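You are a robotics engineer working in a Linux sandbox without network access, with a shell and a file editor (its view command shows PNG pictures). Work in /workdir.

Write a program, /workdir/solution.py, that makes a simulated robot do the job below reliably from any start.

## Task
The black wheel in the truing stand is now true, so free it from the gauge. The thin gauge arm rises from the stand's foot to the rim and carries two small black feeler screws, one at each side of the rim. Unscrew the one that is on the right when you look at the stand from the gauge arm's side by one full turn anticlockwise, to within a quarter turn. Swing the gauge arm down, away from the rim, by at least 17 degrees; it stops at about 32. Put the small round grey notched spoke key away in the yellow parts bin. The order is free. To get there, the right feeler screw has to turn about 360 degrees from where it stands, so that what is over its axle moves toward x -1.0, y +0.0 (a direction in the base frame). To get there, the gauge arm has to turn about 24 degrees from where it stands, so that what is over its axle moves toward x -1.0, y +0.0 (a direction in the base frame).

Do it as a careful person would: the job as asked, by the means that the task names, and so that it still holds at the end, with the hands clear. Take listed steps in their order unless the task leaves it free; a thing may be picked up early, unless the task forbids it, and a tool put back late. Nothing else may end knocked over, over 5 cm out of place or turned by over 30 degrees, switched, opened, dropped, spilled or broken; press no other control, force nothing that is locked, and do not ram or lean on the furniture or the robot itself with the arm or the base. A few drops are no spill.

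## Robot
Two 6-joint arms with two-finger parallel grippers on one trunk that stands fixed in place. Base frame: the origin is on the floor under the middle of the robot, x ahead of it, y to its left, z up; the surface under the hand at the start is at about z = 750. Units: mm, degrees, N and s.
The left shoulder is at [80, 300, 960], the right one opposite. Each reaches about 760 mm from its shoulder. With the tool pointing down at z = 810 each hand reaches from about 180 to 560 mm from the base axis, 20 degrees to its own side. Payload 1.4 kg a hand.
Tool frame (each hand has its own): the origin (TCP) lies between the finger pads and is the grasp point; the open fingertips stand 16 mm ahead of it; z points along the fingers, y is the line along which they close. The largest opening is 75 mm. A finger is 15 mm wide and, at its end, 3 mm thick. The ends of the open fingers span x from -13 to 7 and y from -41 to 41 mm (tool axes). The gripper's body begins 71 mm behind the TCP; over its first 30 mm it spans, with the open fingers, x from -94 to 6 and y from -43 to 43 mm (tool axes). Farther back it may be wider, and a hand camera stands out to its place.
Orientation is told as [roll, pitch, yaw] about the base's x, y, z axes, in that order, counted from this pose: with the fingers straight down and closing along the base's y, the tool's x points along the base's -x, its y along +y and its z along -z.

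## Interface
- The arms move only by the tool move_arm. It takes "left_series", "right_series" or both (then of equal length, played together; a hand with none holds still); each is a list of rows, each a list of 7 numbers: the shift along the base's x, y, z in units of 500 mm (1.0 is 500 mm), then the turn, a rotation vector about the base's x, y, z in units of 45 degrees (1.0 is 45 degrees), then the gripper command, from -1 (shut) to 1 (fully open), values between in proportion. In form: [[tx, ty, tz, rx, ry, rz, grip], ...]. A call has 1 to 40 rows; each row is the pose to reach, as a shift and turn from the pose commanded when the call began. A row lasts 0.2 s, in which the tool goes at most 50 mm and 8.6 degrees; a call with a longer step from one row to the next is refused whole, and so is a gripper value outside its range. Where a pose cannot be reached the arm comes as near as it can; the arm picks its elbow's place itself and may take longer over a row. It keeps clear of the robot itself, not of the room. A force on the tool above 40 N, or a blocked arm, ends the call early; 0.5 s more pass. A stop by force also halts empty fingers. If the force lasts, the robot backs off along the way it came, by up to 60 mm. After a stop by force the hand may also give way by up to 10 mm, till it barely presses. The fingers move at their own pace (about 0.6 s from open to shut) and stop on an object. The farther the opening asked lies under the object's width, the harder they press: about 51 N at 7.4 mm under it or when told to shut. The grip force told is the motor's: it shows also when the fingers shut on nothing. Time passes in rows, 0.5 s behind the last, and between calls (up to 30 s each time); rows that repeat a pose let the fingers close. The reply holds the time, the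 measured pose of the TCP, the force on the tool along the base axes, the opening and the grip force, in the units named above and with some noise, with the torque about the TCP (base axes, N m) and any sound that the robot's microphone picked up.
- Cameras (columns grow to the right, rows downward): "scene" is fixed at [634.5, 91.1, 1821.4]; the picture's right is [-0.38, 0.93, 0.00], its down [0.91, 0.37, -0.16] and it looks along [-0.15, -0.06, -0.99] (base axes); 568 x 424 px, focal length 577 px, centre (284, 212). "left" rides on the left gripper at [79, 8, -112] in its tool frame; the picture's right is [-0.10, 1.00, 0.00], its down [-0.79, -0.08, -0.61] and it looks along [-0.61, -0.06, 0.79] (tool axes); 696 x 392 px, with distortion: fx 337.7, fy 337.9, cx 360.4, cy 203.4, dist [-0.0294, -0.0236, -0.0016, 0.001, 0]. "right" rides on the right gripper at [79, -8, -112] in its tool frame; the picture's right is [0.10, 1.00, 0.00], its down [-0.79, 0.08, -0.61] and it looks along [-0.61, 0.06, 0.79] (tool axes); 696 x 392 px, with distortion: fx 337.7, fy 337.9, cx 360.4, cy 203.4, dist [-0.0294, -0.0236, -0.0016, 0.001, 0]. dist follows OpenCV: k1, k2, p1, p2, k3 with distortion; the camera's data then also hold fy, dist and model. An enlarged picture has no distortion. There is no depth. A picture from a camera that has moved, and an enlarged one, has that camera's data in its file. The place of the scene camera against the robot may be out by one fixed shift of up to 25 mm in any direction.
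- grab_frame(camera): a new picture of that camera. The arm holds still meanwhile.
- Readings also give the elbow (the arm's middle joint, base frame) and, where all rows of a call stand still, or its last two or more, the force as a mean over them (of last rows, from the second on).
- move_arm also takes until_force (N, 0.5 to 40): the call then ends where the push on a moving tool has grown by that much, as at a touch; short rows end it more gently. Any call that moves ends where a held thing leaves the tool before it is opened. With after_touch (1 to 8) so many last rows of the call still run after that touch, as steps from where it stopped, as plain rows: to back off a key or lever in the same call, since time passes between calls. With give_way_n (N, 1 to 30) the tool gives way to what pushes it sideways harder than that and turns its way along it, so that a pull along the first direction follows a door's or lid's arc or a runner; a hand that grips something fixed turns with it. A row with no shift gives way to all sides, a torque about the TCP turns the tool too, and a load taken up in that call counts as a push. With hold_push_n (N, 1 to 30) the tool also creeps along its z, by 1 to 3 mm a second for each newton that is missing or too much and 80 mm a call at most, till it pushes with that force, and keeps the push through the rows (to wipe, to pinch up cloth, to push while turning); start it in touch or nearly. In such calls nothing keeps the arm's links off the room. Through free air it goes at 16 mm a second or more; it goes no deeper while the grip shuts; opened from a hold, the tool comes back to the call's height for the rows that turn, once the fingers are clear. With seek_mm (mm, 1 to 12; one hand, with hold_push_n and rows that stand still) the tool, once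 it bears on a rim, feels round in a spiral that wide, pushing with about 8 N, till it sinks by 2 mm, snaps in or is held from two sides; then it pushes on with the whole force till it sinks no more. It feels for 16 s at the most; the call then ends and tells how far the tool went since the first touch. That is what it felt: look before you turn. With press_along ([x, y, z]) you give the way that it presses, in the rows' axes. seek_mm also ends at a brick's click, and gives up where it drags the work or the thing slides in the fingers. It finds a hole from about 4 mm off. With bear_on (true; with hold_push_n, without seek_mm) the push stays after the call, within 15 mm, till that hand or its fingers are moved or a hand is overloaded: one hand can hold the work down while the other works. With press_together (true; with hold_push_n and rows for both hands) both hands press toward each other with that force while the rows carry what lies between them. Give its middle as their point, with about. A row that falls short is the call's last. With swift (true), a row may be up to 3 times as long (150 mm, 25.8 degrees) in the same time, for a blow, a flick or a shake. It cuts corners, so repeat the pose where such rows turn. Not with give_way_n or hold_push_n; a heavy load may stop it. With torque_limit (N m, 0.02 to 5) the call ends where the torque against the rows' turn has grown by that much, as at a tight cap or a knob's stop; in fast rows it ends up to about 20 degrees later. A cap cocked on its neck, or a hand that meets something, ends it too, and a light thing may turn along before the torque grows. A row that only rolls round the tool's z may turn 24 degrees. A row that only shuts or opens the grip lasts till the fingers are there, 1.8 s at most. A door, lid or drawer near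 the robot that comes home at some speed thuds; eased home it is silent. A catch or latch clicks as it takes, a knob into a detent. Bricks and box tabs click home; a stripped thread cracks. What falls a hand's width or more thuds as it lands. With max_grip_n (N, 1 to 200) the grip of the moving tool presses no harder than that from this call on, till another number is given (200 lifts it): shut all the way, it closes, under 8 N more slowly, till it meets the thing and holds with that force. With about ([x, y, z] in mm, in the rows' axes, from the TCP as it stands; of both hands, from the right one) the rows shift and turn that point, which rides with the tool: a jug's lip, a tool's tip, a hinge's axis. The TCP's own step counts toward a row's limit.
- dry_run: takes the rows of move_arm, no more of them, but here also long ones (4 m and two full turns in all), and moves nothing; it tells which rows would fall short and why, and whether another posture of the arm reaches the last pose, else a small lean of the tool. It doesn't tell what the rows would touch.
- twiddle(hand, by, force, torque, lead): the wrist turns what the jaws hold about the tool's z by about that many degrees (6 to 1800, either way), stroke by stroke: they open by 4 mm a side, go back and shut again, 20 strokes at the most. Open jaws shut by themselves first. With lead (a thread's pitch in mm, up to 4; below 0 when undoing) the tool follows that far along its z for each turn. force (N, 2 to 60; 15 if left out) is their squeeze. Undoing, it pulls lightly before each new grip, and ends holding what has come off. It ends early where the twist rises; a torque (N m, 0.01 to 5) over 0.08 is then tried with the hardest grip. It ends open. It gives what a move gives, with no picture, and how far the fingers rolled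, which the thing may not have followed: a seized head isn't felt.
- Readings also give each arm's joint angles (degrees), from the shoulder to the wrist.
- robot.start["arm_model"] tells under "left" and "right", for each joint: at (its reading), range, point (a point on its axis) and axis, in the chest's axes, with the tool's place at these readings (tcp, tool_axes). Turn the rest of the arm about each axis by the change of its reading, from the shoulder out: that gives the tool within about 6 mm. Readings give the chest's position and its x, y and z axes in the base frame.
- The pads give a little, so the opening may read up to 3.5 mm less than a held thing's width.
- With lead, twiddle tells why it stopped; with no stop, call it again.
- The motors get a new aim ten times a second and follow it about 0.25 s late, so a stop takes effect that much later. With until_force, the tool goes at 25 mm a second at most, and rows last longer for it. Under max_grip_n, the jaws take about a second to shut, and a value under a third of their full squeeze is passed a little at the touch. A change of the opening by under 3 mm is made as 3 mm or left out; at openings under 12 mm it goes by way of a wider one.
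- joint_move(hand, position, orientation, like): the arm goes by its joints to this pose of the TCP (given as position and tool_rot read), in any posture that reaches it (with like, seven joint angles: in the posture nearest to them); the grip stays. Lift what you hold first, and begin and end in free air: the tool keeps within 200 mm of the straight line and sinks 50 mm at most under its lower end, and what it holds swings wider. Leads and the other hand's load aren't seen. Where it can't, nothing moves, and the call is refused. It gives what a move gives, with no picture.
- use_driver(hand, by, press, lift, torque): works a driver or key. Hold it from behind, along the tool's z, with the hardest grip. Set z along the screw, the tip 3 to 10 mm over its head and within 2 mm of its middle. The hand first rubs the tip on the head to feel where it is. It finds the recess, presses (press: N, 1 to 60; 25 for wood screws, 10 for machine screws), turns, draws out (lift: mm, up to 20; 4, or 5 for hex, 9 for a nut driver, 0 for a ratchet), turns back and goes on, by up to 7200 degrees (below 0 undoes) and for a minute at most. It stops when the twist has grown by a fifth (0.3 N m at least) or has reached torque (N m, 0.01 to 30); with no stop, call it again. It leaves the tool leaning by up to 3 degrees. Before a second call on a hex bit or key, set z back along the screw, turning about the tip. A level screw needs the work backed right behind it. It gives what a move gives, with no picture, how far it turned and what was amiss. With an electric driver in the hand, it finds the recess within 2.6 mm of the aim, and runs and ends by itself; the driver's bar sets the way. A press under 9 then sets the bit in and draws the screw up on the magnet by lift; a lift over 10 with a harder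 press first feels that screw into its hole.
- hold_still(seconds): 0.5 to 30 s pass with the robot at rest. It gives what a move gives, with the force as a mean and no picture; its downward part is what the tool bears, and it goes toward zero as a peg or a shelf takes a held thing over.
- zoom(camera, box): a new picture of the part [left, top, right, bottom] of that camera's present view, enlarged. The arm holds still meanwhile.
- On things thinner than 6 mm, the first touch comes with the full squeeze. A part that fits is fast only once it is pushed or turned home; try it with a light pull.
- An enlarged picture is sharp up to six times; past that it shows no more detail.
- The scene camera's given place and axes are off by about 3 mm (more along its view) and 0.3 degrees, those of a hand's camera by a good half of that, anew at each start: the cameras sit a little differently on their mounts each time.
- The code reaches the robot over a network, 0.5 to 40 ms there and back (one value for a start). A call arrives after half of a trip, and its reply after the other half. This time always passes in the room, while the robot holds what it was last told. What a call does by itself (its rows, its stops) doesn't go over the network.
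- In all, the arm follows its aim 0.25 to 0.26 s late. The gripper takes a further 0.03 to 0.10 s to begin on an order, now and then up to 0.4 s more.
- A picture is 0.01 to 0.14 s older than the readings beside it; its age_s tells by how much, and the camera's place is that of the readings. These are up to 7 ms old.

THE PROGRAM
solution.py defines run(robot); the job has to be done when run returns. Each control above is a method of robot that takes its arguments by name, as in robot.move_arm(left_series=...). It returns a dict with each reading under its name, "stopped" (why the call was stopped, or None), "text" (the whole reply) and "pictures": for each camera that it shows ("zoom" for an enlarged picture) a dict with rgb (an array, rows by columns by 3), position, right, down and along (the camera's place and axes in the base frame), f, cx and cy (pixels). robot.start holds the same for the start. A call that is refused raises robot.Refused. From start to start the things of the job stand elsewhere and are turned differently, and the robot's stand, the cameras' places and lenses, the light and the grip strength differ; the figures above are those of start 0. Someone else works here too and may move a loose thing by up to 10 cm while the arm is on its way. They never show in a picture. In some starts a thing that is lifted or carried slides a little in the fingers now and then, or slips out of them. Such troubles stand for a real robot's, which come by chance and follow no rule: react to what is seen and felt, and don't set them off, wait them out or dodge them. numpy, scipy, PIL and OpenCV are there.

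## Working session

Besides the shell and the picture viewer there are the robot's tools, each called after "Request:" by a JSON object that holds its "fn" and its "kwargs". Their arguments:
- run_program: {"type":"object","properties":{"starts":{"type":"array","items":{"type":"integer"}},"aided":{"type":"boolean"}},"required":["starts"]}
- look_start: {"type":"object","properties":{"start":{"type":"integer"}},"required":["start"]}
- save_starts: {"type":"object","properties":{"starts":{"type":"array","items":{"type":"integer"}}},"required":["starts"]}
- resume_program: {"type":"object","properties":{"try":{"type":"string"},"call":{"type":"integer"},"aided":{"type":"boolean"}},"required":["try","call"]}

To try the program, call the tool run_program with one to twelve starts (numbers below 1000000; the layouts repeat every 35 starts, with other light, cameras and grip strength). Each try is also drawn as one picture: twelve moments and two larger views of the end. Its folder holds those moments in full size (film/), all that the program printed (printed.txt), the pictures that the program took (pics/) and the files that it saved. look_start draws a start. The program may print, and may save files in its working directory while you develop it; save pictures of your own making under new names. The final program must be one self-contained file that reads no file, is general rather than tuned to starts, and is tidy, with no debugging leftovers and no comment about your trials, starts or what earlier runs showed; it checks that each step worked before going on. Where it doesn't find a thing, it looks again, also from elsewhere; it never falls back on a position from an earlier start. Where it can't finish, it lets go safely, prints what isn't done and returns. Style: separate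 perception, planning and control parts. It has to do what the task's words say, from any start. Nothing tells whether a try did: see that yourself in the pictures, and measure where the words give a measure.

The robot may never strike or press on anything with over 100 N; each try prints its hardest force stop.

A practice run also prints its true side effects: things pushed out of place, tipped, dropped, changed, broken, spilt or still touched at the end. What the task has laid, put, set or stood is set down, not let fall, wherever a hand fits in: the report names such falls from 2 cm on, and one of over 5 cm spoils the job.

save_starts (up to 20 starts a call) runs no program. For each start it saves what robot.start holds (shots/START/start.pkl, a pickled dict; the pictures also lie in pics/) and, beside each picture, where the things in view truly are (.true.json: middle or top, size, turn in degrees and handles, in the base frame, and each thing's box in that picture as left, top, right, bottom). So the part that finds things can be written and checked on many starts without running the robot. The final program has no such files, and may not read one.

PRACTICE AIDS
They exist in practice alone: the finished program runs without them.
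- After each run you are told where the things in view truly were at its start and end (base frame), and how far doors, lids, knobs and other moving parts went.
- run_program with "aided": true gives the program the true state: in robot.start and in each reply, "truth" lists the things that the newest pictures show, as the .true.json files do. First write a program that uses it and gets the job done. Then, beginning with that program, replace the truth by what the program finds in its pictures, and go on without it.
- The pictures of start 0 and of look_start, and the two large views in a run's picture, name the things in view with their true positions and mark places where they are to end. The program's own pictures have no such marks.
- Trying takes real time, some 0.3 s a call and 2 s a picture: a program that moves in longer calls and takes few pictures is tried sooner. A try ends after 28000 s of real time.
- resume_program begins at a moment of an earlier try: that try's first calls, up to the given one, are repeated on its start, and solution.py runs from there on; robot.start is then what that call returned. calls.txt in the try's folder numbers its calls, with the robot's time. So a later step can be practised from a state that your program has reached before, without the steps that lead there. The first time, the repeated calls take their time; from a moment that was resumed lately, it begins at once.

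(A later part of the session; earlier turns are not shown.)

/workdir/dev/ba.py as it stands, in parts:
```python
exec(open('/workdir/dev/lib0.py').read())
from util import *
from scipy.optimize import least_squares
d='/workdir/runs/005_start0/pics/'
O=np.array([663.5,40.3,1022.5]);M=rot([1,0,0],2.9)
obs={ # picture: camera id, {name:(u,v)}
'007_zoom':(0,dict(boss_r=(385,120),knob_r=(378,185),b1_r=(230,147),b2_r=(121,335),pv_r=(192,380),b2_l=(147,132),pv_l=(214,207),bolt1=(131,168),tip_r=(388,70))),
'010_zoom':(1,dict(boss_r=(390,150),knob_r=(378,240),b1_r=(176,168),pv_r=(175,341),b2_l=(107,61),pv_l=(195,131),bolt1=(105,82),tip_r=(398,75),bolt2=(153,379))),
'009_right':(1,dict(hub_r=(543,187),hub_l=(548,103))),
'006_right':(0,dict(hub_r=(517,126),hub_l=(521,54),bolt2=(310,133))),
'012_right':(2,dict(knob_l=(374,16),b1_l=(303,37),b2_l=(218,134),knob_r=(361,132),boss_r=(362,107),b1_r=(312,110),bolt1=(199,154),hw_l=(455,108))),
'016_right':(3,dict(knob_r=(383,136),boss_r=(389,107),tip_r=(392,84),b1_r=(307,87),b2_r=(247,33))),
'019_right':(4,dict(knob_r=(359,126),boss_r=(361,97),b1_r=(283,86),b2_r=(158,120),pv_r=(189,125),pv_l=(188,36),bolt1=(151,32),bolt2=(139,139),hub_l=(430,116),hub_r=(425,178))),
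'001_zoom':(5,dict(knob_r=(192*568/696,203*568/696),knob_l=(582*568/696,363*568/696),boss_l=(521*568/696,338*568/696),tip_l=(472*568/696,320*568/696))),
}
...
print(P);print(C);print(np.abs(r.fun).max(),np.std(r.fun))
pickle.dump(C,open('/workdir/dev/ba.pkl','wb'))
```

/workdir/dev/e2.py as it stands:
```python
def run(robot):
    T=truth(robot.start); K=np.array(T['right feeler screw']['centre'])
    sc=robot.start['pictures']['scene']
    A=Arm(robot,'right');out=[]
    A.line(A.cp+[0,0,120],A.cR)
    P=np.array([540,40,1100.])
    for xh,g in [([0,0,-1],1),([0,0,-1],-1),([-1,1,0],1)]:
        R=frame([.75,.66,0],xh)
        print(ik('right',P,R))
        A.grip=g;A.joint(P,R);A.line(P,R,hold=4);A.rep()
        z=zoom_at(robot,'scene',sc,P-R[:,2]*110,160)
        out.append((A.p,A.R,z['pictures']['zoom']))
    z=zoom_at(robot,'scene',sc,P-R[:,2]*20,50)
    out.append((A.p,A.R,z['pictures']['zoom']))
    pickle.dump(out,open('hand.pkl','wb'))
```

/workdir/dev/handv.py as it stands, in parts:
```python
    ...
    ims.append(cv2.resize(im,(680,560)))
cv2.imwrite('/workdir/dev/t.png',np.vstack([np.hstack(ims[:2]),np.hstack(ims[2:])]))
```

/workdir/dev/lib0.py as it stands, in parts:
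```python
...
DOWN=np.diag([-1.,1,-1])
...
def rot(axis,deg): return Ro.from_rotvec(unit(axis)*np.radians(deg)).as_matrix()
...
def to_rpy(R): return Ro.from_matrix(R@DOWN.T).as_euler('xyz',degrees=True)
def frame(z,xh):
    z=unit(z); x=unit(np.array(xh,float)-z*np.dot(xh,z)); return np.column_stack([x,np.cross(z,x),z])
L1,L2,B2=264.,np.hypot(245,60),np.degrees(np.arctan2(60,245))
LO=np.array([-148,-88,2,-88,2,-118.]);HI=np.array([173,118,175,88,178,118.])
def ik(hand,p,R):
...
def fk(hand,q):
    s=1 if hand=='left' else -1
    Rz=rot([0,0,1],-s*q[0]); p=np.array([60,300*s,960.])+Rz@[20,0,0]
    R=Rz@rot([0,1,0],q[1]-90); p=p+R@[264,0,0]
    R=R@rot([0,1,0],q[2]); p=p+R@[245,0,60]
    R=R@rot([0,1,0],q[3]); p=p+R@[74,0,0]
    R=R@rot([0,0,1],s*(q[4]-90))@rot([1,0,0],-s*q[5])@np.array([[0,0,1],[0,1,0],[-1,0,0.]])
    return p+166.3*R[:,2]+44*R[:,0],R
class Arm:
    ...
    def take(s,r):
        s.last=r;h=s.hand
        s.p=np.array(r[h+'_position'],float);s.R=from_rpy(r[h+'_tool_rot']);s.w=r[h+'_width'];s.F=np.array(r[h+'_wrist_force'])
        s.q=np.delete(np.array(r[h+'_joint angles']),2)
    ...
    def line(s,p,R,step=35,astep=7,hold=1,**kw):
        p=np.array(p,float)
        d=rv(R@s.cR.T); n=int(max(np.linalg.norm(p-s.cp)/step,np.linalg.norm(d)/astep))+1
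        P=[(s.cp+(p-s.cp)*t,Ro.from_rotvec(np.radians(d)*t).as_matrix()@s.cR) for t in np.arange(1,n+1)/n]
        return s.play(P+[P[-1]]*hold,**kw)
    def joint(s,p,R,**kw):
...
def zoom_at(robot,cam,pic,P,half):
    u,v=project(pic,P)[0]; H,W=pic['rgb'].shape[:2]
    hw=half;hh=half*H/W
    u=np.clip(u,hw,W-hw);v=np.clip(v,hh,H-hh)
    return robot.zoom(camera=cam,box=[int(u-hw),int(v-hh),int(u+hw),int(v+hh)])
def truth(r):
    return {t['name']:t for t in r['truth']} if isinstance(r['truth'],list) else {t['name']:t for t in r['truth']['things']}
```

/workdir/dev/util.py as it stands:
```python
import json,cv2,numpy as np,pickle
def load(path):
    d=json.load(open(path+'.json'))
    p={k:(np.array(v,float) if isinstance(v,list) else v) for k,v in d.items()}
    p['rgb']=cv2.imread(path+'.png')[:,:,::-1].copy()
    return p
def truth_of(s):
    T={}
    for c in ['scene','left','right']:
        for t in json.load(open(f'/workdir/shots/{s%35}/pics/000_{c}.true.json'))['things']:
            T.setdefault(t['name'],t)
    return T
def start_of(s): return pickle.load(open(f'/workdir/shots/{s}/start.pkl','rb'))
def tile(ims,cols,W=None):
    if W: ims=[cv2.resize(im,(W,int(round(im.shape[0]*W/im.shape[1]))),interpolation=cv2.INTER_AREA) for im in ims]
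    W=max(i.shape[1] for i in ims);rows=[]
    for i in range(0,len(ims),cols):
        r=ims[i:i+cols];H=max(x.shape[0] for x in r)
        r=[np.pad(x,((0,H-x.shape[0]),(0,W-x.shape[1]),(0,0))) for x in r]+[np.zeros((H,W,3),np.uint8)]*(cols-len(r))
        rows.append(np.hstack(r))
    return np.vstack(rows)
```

```bash
cd /workdir; cat > dev/vis0.py <<'E'
from scipy.ndimage import map_coordinates
class View:
    def __init__(s,pic):
        s.rgb=pic['rgb'];s.f=pic['f'];s.c=np.array([pic['cx'],pic['cy']])-.5
        s.origin=np.array(pic['position'],float)
        u,_,vt=np.linalg.svd(np.column_stack([pic['right'],pic['down'],pic['along']]));s.axes=u@vt
        if 'dist' in pic:
            K=np.array([[s.f,0,s.c[0]],[0,pic['fy'],s.c[1]],[0,0,1]]);N=K.copy();N[1,1]=s.f
            s.rgb=cv2.undistort(s.rgb,K,np.array(pic['dist'],float),None,N)
        s.size=np.array(s.rgb.shape[1::-1])
        s.dark=-np.log(cv2.GaussianBlur(s.rgb.astype(np.float32).mean(2),(0,0),.8)+12)
    def project(s,P):
        q=(P-s.origin)@s.axes
        return s.c+s.f*q[...,:2]/np.maximum(q[...,2:],1)
    def inside(s,uv,m=0): return np.all((uv>=m)&(uv<=s.size-1-m),-1)
def cyl(a,b,r,n=16):
    a=np.array(a,float);b=np.array(b,float);F=frame(b-a,[.8,.1,.59]);t=np.arange(n)*2*np.pi/n
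    c=r*(np.outer(np.cos(t),F[:,0])+np.outer(np.sin(t),F[:,1]));return np.vstack([a+c,b+c])
def lathe(c,prof,n=24):
    t=np.arange(n)*2*np.pi/n
    return np.vstack([np.column_stack([r*np.cos(t),np.full(n,y),r*np.sin(t)]) for r,y in prof])+c
def ring(c,prof,n):
    prof=np.array(prof,float);S=[np.column_stack([prof[:,0]*np.cos(t),prof[:,1],prof[:,0]*np.sin(t)])+c for t in np.arange(n+1)*2*np.pi/n]
    return [np.vstack(S[i:i+2]) for i in range(n)]
def outline(view,V,spans,step,hide=None):
    uv=view.project(V);mask=np.zeros(view.size[::-1],np.uint8) if hide is None else hide.copy();E=[]
    depth=(V-view.origin)@view.axes[:,2]
    for k,(a,b) in enumerate(spans):
        p=uv[a:b]
        if depth[a:b].min()<20 or (p.max(0)<0).any() or (p.min(0)>view.size).any(): continue
        h=cv2.convexHull(p.astype(np.float32),returnPoints=False)[:,0]+a
        cv2.fillConvexPoly(mask,np.round(uv[h]*8).astype(np.int32),1,shift=3)
        E.append(np.column_stack([h,np.roll(h,-1),np.full(len(h),k)]))
    E=np.vstack(E);d=uv[E[:,1]]-uv[E[:,0]];L=np.linalg.norm(d,axis=1);cum=np.cumsum(L)
    s=np.arange(step/2,cum[-1],step);e=np.searchsorted(cum,s);t=1-(cum[e]-s)/L[e]
    n=np.column_stack([d[e,1],-d[e,0]])/L[e,None];E=E[e]
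    t=t*depth[E[:,0]]/(t*depth[E[:,0]]+(1-t)*depth[E[:,1]])
    p=view.project(V[E[:,0]]*(1-t[:,None])+V[E[:,1]]*t[:,None]);ok=view.inside(p,5)
    for o in (2,4):
        q=np.clip(np.round(p+o*n).astype(int),0,view.size-1);ok&=mask[q[:,1],q[:,0]]==0
    return E[ok],t[ok,None],n[ok],p[ok]
def edges(img,p,n,reach):
    s=np.arange(-reach-2,reach+2.01,1.);q=p[:,None]+s[:,None]*n[:,None]
    I=map_coordinates(img,[q[...,1],q[...,0]],order=1,mode='nearest')
    g=I[:,:-2]-I[:,2:];s=s[1:-1]
    sc=(np.sqrt(np.clip(g,0,None))*np.exp(-.5*(s/reach)**2))[:,1:-1]*((g[:,1:-1]>=g[:,2:])&(g[:,1:-1]>=g[:,:-2]))
    k=sc.argmax(1)+1;i=np.arange(len(p));a,b,c=g[i,k-1],g[i,k],g[i,k+1]
    return s[k]+np.clip(.5*(a-c)/np.minimum(a-2*b+c,-1e-6),-.5,.5),np.where(sc.max(1)>0,b,0)
def draw(view,V,spans,col=(0,255,0),im=None):
    im=view.rgb[:,:,::-1].copy() if im is None else im
    for u in outline(view,V,spans,4)[3]: cv2.circle(im,tuple(np.round(u*8).astype(int)),5,col,-1,cv2.LINE_AA,3)
    return im
E
cat > dev/geo.py <<'E'
exec(open('/workdir/dev/lib0.py').read());exec(open('/workdir/dev/vis0.py').read())
from util import *
d='/workdir/runs/005_start0/pics/'
O=np.array([663.5,40.3,1022.5]);M=rot([1,0,0],2.9)
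C=pickle.load(open('/workdir/dev/ba.pkl','rb'))
names=[('006_right',0),('007_zoom',0),('009_right',1),('010_zoom',1),('012_right',2),('013_zoom',2),('016_right',3),('017_zoom',3),('019_right',4),('020_zoom',4),('001_zoom',5),('000_scene',5)]
raw={n:load(d+n) for n,c in names}
import shutil
raw['000_scene']['rgb']=start_of(0)['pictures']['scene']['rgb']
views=[(View(raw[n]),c) for n,c in names]
G=dict(kr=11,k0=44,k1=54,kc=1.,br=7,b0=29.5,b1=38.5,sr=3,s0=22,rr=2.7,p0y=34,p1x=1,p1y=35,p1z=-44.7,p2x=111,p2y=42.6,p2z=-173.4,p3y=41,Ro=215,w=17,Ri=198,wi=12,Rm=207,wm=15,cx=192.5,cy=0,cz=76.4)
keys=list(G)
def model(g):
    g=dict(zip(keys,g));P=[]
    for s in (-1,1):
        m=np.array([1,s,1])
        P+=[lathe(0,[(g['kr']-g['kc'],g['k0']),(g['kr'],g['k0']+g['kc']),(g['kr'],g['k1']-g['kc']),(g['kr']-g['kc'],g['k1'])])*m,lathe(0,[(g['br'],g['b0']),(g['br'],g['b1'])])*m,lathe(0,[(g['sr'],g['s0']),(g['sr'],46)])*m]
        pts=np.array([[0,g['p0y'],0],[g['p1x'],g['p1y'],g['p1z']],[g['p2x'],g['p2y'],g['p2z']],[174.5,g['p3y'],-183.6]])*m
        P+=[cyl(a,b,g['rr']) for a,b in zip(pts,pts[1:])]
    pr=[(g['Ro'],g['w']),(g['Rm'],g['wm']),(g['Ri'],g['wi'])];pr+=[(r,-y) for r,y in pr]
    P+=ring([g['cx'],g['cy'],g['cz']],pr,90)
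    e=np.cumsum([len(p) for p in P]);return np.vstack(P),list(zip(e-[len(p) for p in P],e))
def placed(V,view,c):
    W=O+V@M.T;R=Ro.from_rotvec(np.radians(c[3:])).as_matrix()
    return (W-view.origin-c[:3])@R+view.origin
x=np.r_[list(G.values()),C.ravel()];ng=len(keys);x0=x.copy();x0[ng:]=0
sig=np.r_[np.full(ng,5.),np.tile([10,10,10,4,4,4],5),[8,8,3,.3,.3,.3]];sig[keys.index('cx')]=sig[keys.index('cz')]=1
for it,reach in enumerate([14,12,10,8,8,6,6,5,4,4,3,3,3,3]):
    V,sp=model(x[:ng]);dV=[(model(x[:ng]+np.eye(ng)[i]*.01)[0]) for i in range(ng)];Js=[];rs=[];ws=[]
    for v,c in views:
        cc=x[ng+6*c:ng+6*c+6];E,t,n,p=outline(v,placed(V,v,cc),sp,4)
        off,st=edges(v.dark,p,n,reach if v.f>700 else max(2,reach//2))
        def pr(V,cc):
            return ((v.project(placed(V[E[:,0]]*(1-t)+V[E[:,1]]*t,v,cc))-p)*n).sum(1)/.01
        J=np.zeros((len(p),len(x)))
        for i in range(ng):J[:,i]=pr(dV[i],cc)
        for i in range(6):J[:,ng+6*c+i]=pr(V,cc+np.eye(6)[i]*.01)
        Js.append(J);rs.append(off);ws.append(np.clip(st/.25,0,1)/(1+(off/(reach/3))**2))
    J=np.vstack(Js);r=np.concatenate(rs);w=np.concatenate(ws)/4
    x+=np.linalg.solve(J.T@(J*w[:,None])+np.diag(sig**-2.),J.T@(w*r)-(x-x0)/sig**2)
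print({k:round(v,1) for k,v in zip(keys,x.tolist())});print(x[ng:].reshape(-1,6))
V,sp=model(x[:ng])
cv2.imwrite('/workdir/dev/t.png',tile([draw(v,placed(V,v,x[ng+6*c:ng+6*c+6]),sp) for v,c in [views[i] for i in (1,4,5,7,8,10)]],2,696))
E
cd dev; python3 geo.py
```

```text
{'kr': 10.9, 'k0': 45.6, 'k1': 54.5, 'kc': 1.5, 'br': 6.6, 'b0': 30.8, 'b1': 38.3, 'sr': 2.7, 's0': 22.3, 'rr': 2.3, 'p0y': 34.6, 'p1x': -2.0, 'p1y': 36.2, 'p1z': -43.8, 'p2x': 95.6, 'p2y': 42.5, 'p2z': -168.9, 'p3y': 37.7, 'Ro': 218.0, 'w': 15.2, 'Ri': 198.1, 'wi': 10.9, 'Rm': 208.0, 'wm': 13.3, 'cx': 194.3, 'cy': 0.3, 'cz': 75.4}
[[  1.    3.5   8.5  -1.8   3.4  -2.4]
 [  1.9   4.9   4.8  -2.7   3.1  -2.1]
 [ -4.6   1.    7.3  -1.3   3.8  -2.5]
 [  6.4  15.3  -2.3  -2.2   3.2  -5.6]
 [ -2.7  10.3  -2.6  -1.9   1.1  -3.8]
 [ -7.5 -16.9   0.1   0.7  -0.4  -0.4]]
```

View /workdir/dev/t.png

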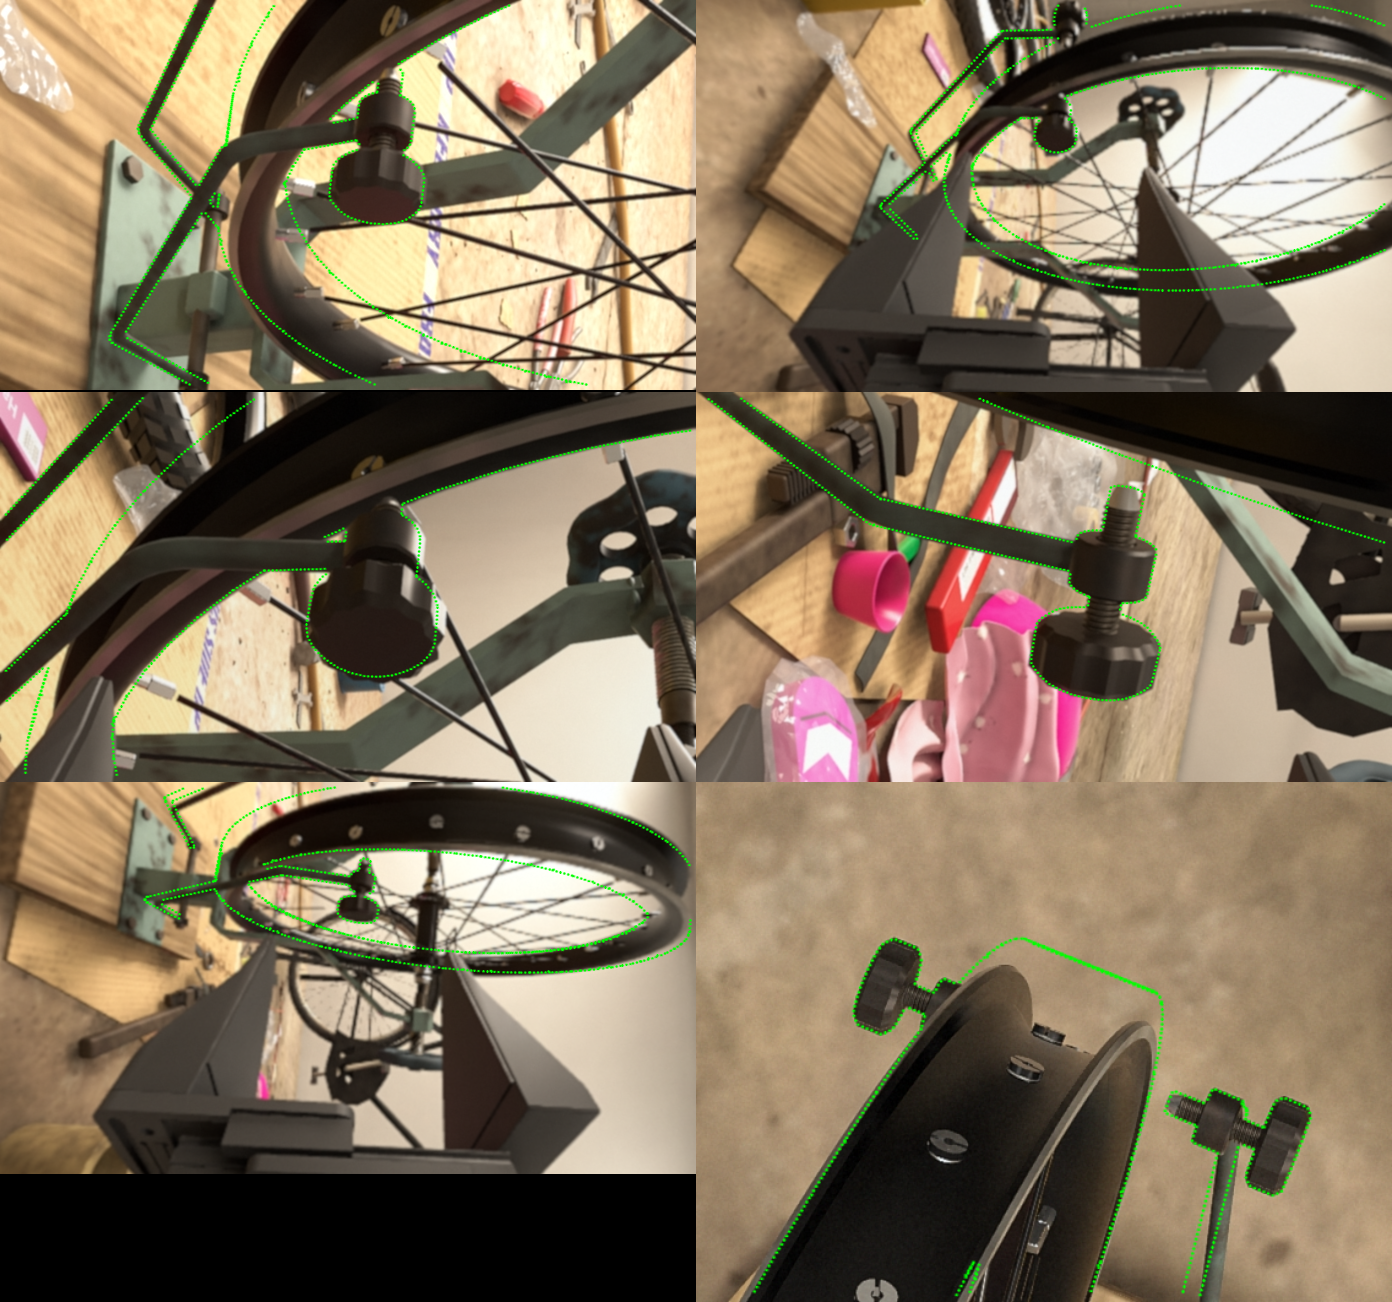

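```bash
cd /workdir/dev; python3 - <<'E'
s=open('geo.py').read()
s=s.replace("Ro=215,w=17,Ri=198,wi=12,Rm=207,wm=15","Ro=210,w=16,Ri=196,wi=9,Rm=203,wm=14").replace("k0=44,k1=54","k0=45,k1=54").replace("p1x=1,p1y=35,p1z=-44.7,p2x=111,p2y=42.6,p2z=-173.4,p3y=41","p1x=0,p1y=35,p1z=-44.7,p2x=105,p2y=41,p2z=-173.4,p3y=39")
s=s.replace("""pr+=[(r,-y) for r,y in pr]
    P+=ring([g['cx'],g['cy'],g['cz']],pr,90)""","""pr+=[(g['Ri'],-1),(g['Ri']+3,-1),(g['Ro'],g['w']-2)]
    P+=ring([g['cx'],g['cy'],g['cz']],pr,90)+ring([g['cx'],g['cy'],g['cz']],np.array(pr)*[1,-1],90)""")
s=s.replace("[14,12,10,8,8,6,6,5,4,4,3,3,3,3]","[24,20,20,16,14,12,10,8,8,6,6,5,4,4,3,3,3,3]")
s=s.replace("2,696))","3,520))")
open('geo.py','w').write(s)
E
python3 geo.py
```

```text
{'kr': 11.0, 'k0': 45.4, 'k1': 54.1, 'kc': 1.2, 'br': 6.6, 'b0': 30.6, 'b1': 38.1, 'sr': 2.8, 's0': 23.9, 'rr': 2.3, 'p0y': 34.2, 'p1x': -4.0, 'p1y': 35.8, 'p1z': -42.3, 'p2x': 89.5, 'p2y': 42.1, 'p2z': -162.3, 'p3y': 36.5, 'Ro': 213.0, 'w': 15.9, 'Ri': 199.3, 'wi': 8.7, 'Rm': 211.5, 'wm': 16.1, 'cx': 197.2, 'cy': 0.0, 'cz': 73.0}
[[ -1.7  -0.9   7.3  -1.2   3.   -1.9]
 [ -3.2   3.    6.2  -2.2   2.8  -2.2]
 [  1.6   0.4   2.9  -0.    3.6  -0.9]
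 [  8.1  13.6   1.3  -1.9   4.5  -5.1]
 [ -1.7  10.4  -0.1  -0.9   2.3  -3.6]
 [ -5.6 -14.8  -3.8   0.6  -0.3  -0.4]]
```

View /workdir/dev/t.png

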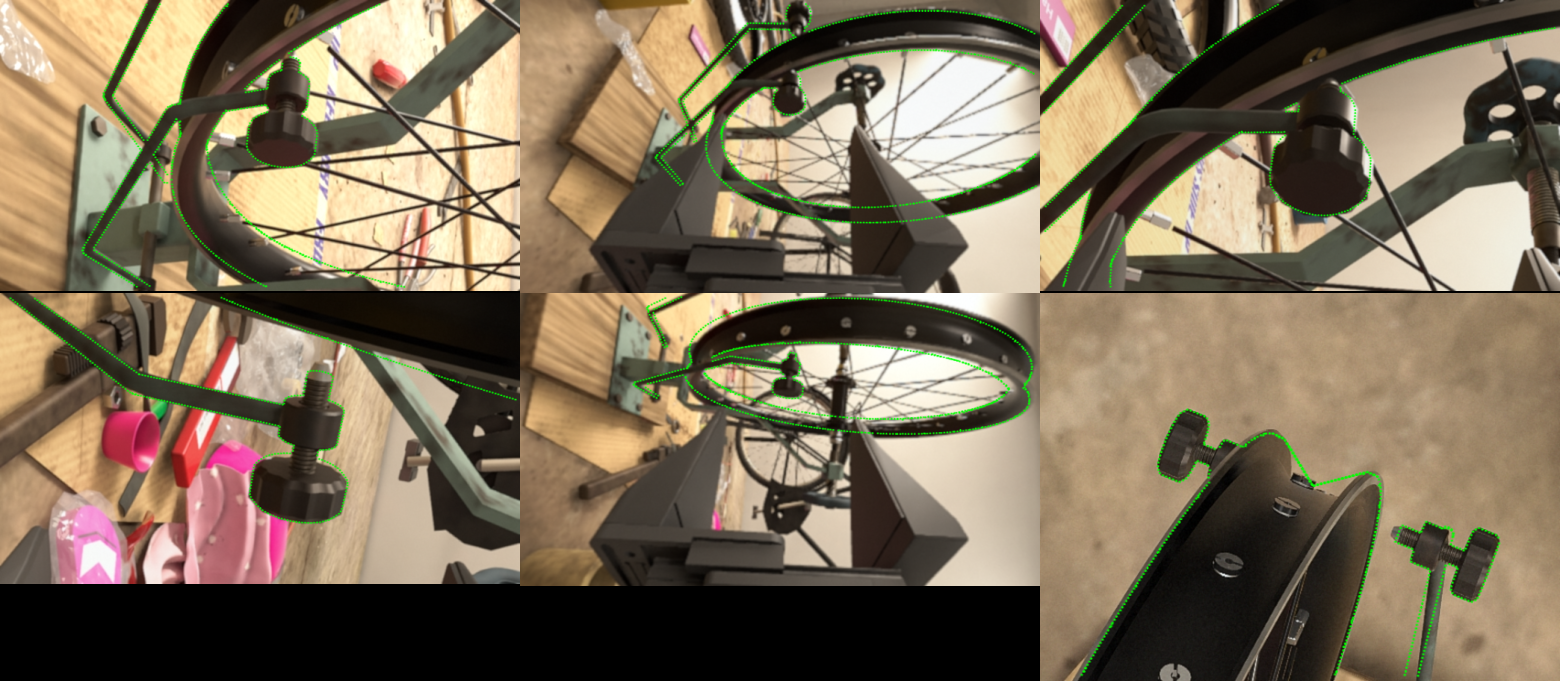

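```bash
cd /workdir/dev; cat > reach.py <<'E'
exec(open('/workdir/dev/lib0.py').read())
def pose(K,S,al,pit,back=0):
    a=np.radians(al);R=S@rot([0,1,0],pit)@frame([np.sin(a),np.cos(a),0],[-np.cos(a),np.sin(a),0]);return K-back*R[:,2],R
def margin(h,p,R):
    q=ik(h,p,R)
    if q is None: return -99
    lo=LO.copy();lo[2]=B2+12
    return min((q-lo).min(),(HI-q).min())
for name,piv,yaw in [('far',(888,-50,839),0),('far2',(888,0,839),0),('mid',(838,50,839),0),('near',(738,0,839),0),('nearR',(788,-50,839),0),('s2',(629,556,839),45)]:
    S=rot([0,0,1],yaw)@rot([1,0,0],2.9)
    for g in (0.5,26):
        K=np.array(piv)+S@rot([0,1,0],.5-g)@[-174.5,-50,183.6]
        o=[]
        for h in ('right','left'):
            for al in (15,30,45,60,75,90,105):
                ok=[p for p in range(-60,121,3) if margin(h,*pose(K,S,al,p))>5 and margin(h,*pose(K,S,al,p,40))>2]
                if ok:o.append(f'{h[0]}{al}:{ok[0]}..{ok[-1]}')
        print(name,g,' '.join(o))
E
python3 reach.py
```

```text
far 0.5 r45:-36..30 r60:-30..36 r75:-24..39 r90:-21..36 r105:-21..33
far 26 r15:-18..48 r30:-27..60 r45:-15..63 r60:-9..66 r75:-6..63 r90:-6..60 r105:-6..54 l105:-18..21
far2 0.5 r45:-33..27 r60:-36..33 r75:-27..36 r90:-24..33 r105:-24..27 l105:-12..0
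far2 26 r15:-18..48 r30:-33..60 r45:-18..63 r60:-12..63 r75:-9..60 r90:-9..57 r105:-9..36 l90:-15..18 l105:-27..33
mid 0.5 r30:-45..39 r45:-36..48 r60:-27..48 r75:-21..45 r90:-21..39 r105:-18..27 l75:-6..-3 l90:-30..21 l105:-27..30
mid 26 r15:-45..33 r30:-21..60 r45:-12..81 r60:-6..75 r75:-6..69 r90:-6..39 r105:-6..21 l60:-3..6 l75:-15..30 l90:-12..45 l105:-9..54
near 0.5 r15:-33..45 r30:-21..90 r45:-15..81 r60:-12..75 r75:-9..69 r90:-9..63 r105:-9..24 l75:-9..15 l90:-18..30 l105:-18..42
near 26 r15:-3..39 r30:0..114 r45:6..105 r60:6..99 r75:6..90 r90:3..36 r105:0..15 l75:-6..33 l90:-6..54 l105:-6..66
nearR 0.5 r15:-33..60 r30:-24..66 r45:-18..66 r60:-15..66 r75:-12..63 r90:-12..60 r105:-12..54 l90:-15..3 l105:-27..21
nearR 26 r15:-6..99 r30:-3..96 r45:0..93 r60:3..90 r75:3..84 r90:3..81 r105:0..36 l75:-3..6 l90:-15..30 l105:-15..45
s2 0.5 l60:9..15 l75:-6..45 l90:-6..60 l105:-9..69
s2 26 l60:24..27 l75:0..66 l90:0..81 l105:3..93
```

```bash
cd /workdir/dev; python3 - <<'E'
import cv2,numpy as np
from util import *
d='/workdir/runs/005_start0/pics/'
o=[]
for f,(x,y) in [('013_zoom',(378,210)),('017_zoom',(402,215)),('010_zoom',(380,195))]:
    im=cv2.imread(d+f+'.png')[y-130:y+110,x-100:x+100]
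    o.append(cv2.resize((255*np.clip(im/140.,0,1)**.7).astype(np.uint8),None,fx=2.5,fy=2.5,interpolation=cv2.INTER_CUBIC))
cv2.imwrite('t.png',tile(o,3))
E
```

```text
(no output)
```

View /workdir/dev/t.png

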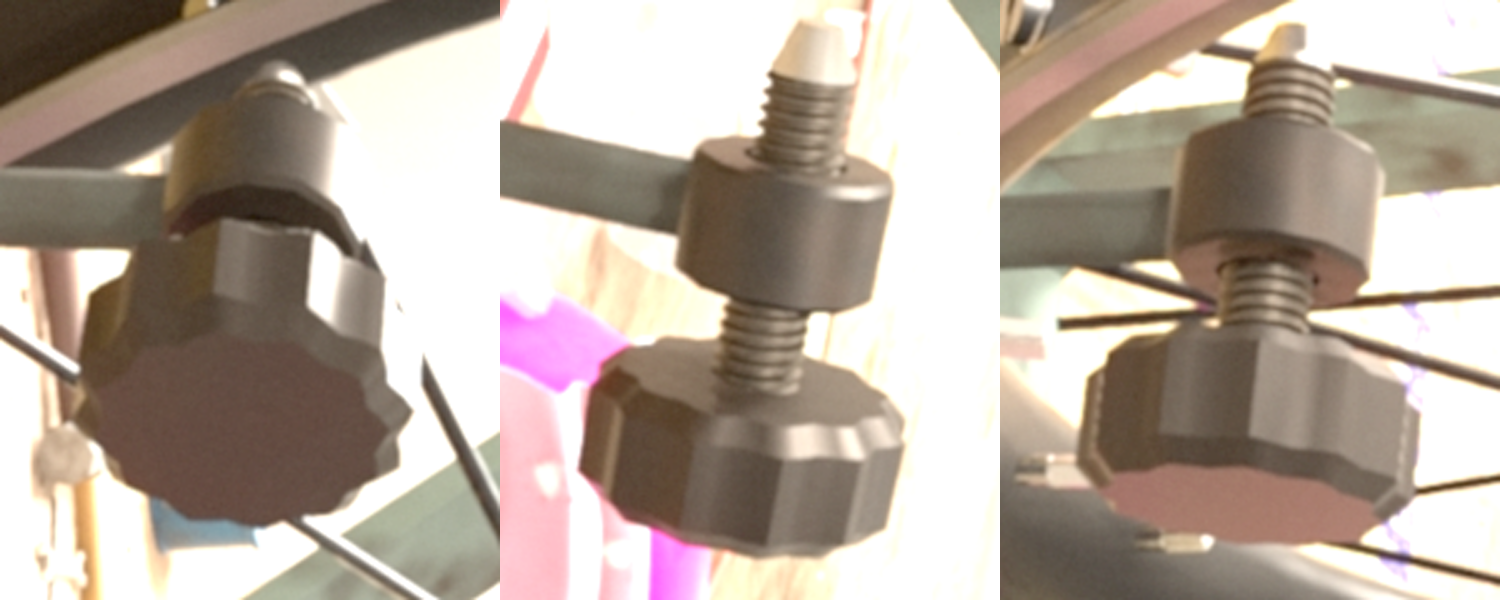

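```bash
cd /workdir; cat > dev/e3.py <<'E'
def run(robot):
    T=truth(robot.start); K=np.array(T['right feeler screw']['centre']);ax=np.array(T['right feeler screw']['axis'])
    S=rot([0,0,1],np.degrees(np.arctan2(-ax[0],ax[1])))@rot([1,0,0],2.9)
    log=[];arms={}
    for h,s in (('left',1),('right',-1)):
        A=arms[h]=Arm(robot,h)
        A.line(A.cp+[0,0,120],A.cR,hold=0)
        p,R=np.array([60,550.*s,1030]),rot([0,0,1],90*s)@DOWN
        r=robot.joint_move(hand=h,position=p.tolist(),orientation=to_rpy(R).tolist());A.take(r);A.cp,A.cR=p,R
    sc=robot.grab_frame(camera='scene')['pictures']['scene']
    f=sc['f']/(sc['position'][2]-1000)
    zoom_at(robot,'scene',sc,K+S@[80,50,-60],190*f)
    zoom_at(robot,'scene',sc,K+S@[0,50,0],max(48,90*f))
    zoom_at(robot,'scene',sc,np.array(T['round spoke key']['centre']),95)
    zoom_at(robot,'scene',sc,np.array(T['yellow parts bin']['centre']),190*f)
    h,al=('right',45) if K[1]<200 else ('left',85)
    A=arms[h];a=np.radians(al)
    def pose(pit,back):
        R=S@rot([0,1,0],pit)@frame([np.sin(a),np.cos(a),0],[-np.cos(a),np.sin(a),0]);return K-back*R[:,2],R
    s=1 if h=='left' else -1
    A.joint(np.array([330,300.*s,1050]),rot([0,1,0],-30)@DOWN)
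    for pit,back in ((30,170),(30,60),(0,60)):
        A.joint(*pose(pit,back))
        robot.zoom(camera=h,box=[0,0,696,392])
        robot.zoom(camera=h,box=[220,0,500,200])
    q0=ik(h,*pose(15,90));A.joint(*fk(h,q0))
    for d in (3,0,-3,0,-.3,-.6,-.9,-1.2,-1.5,-1.8,-2.1,-1.8,-1.5,-1.2,-.9,-.6,-.3,0,.3):
        A.line(*fk(h,q0+d),hold=1);log.append((d,ik(h,A.p,A.R)-q0,A.F,A.last['t']))
    for i in range(3):
        A.take(robot.hold_still(seconds=3));log.append((d,ik(h,A.p,A.R)-q0,A.F,A.last['t']))
    pickle.dump(log,open('fric.pkl','wb'))
E
cat dev/lib0.py dev/e3.py > solution.py
```

```text
(no output)
```

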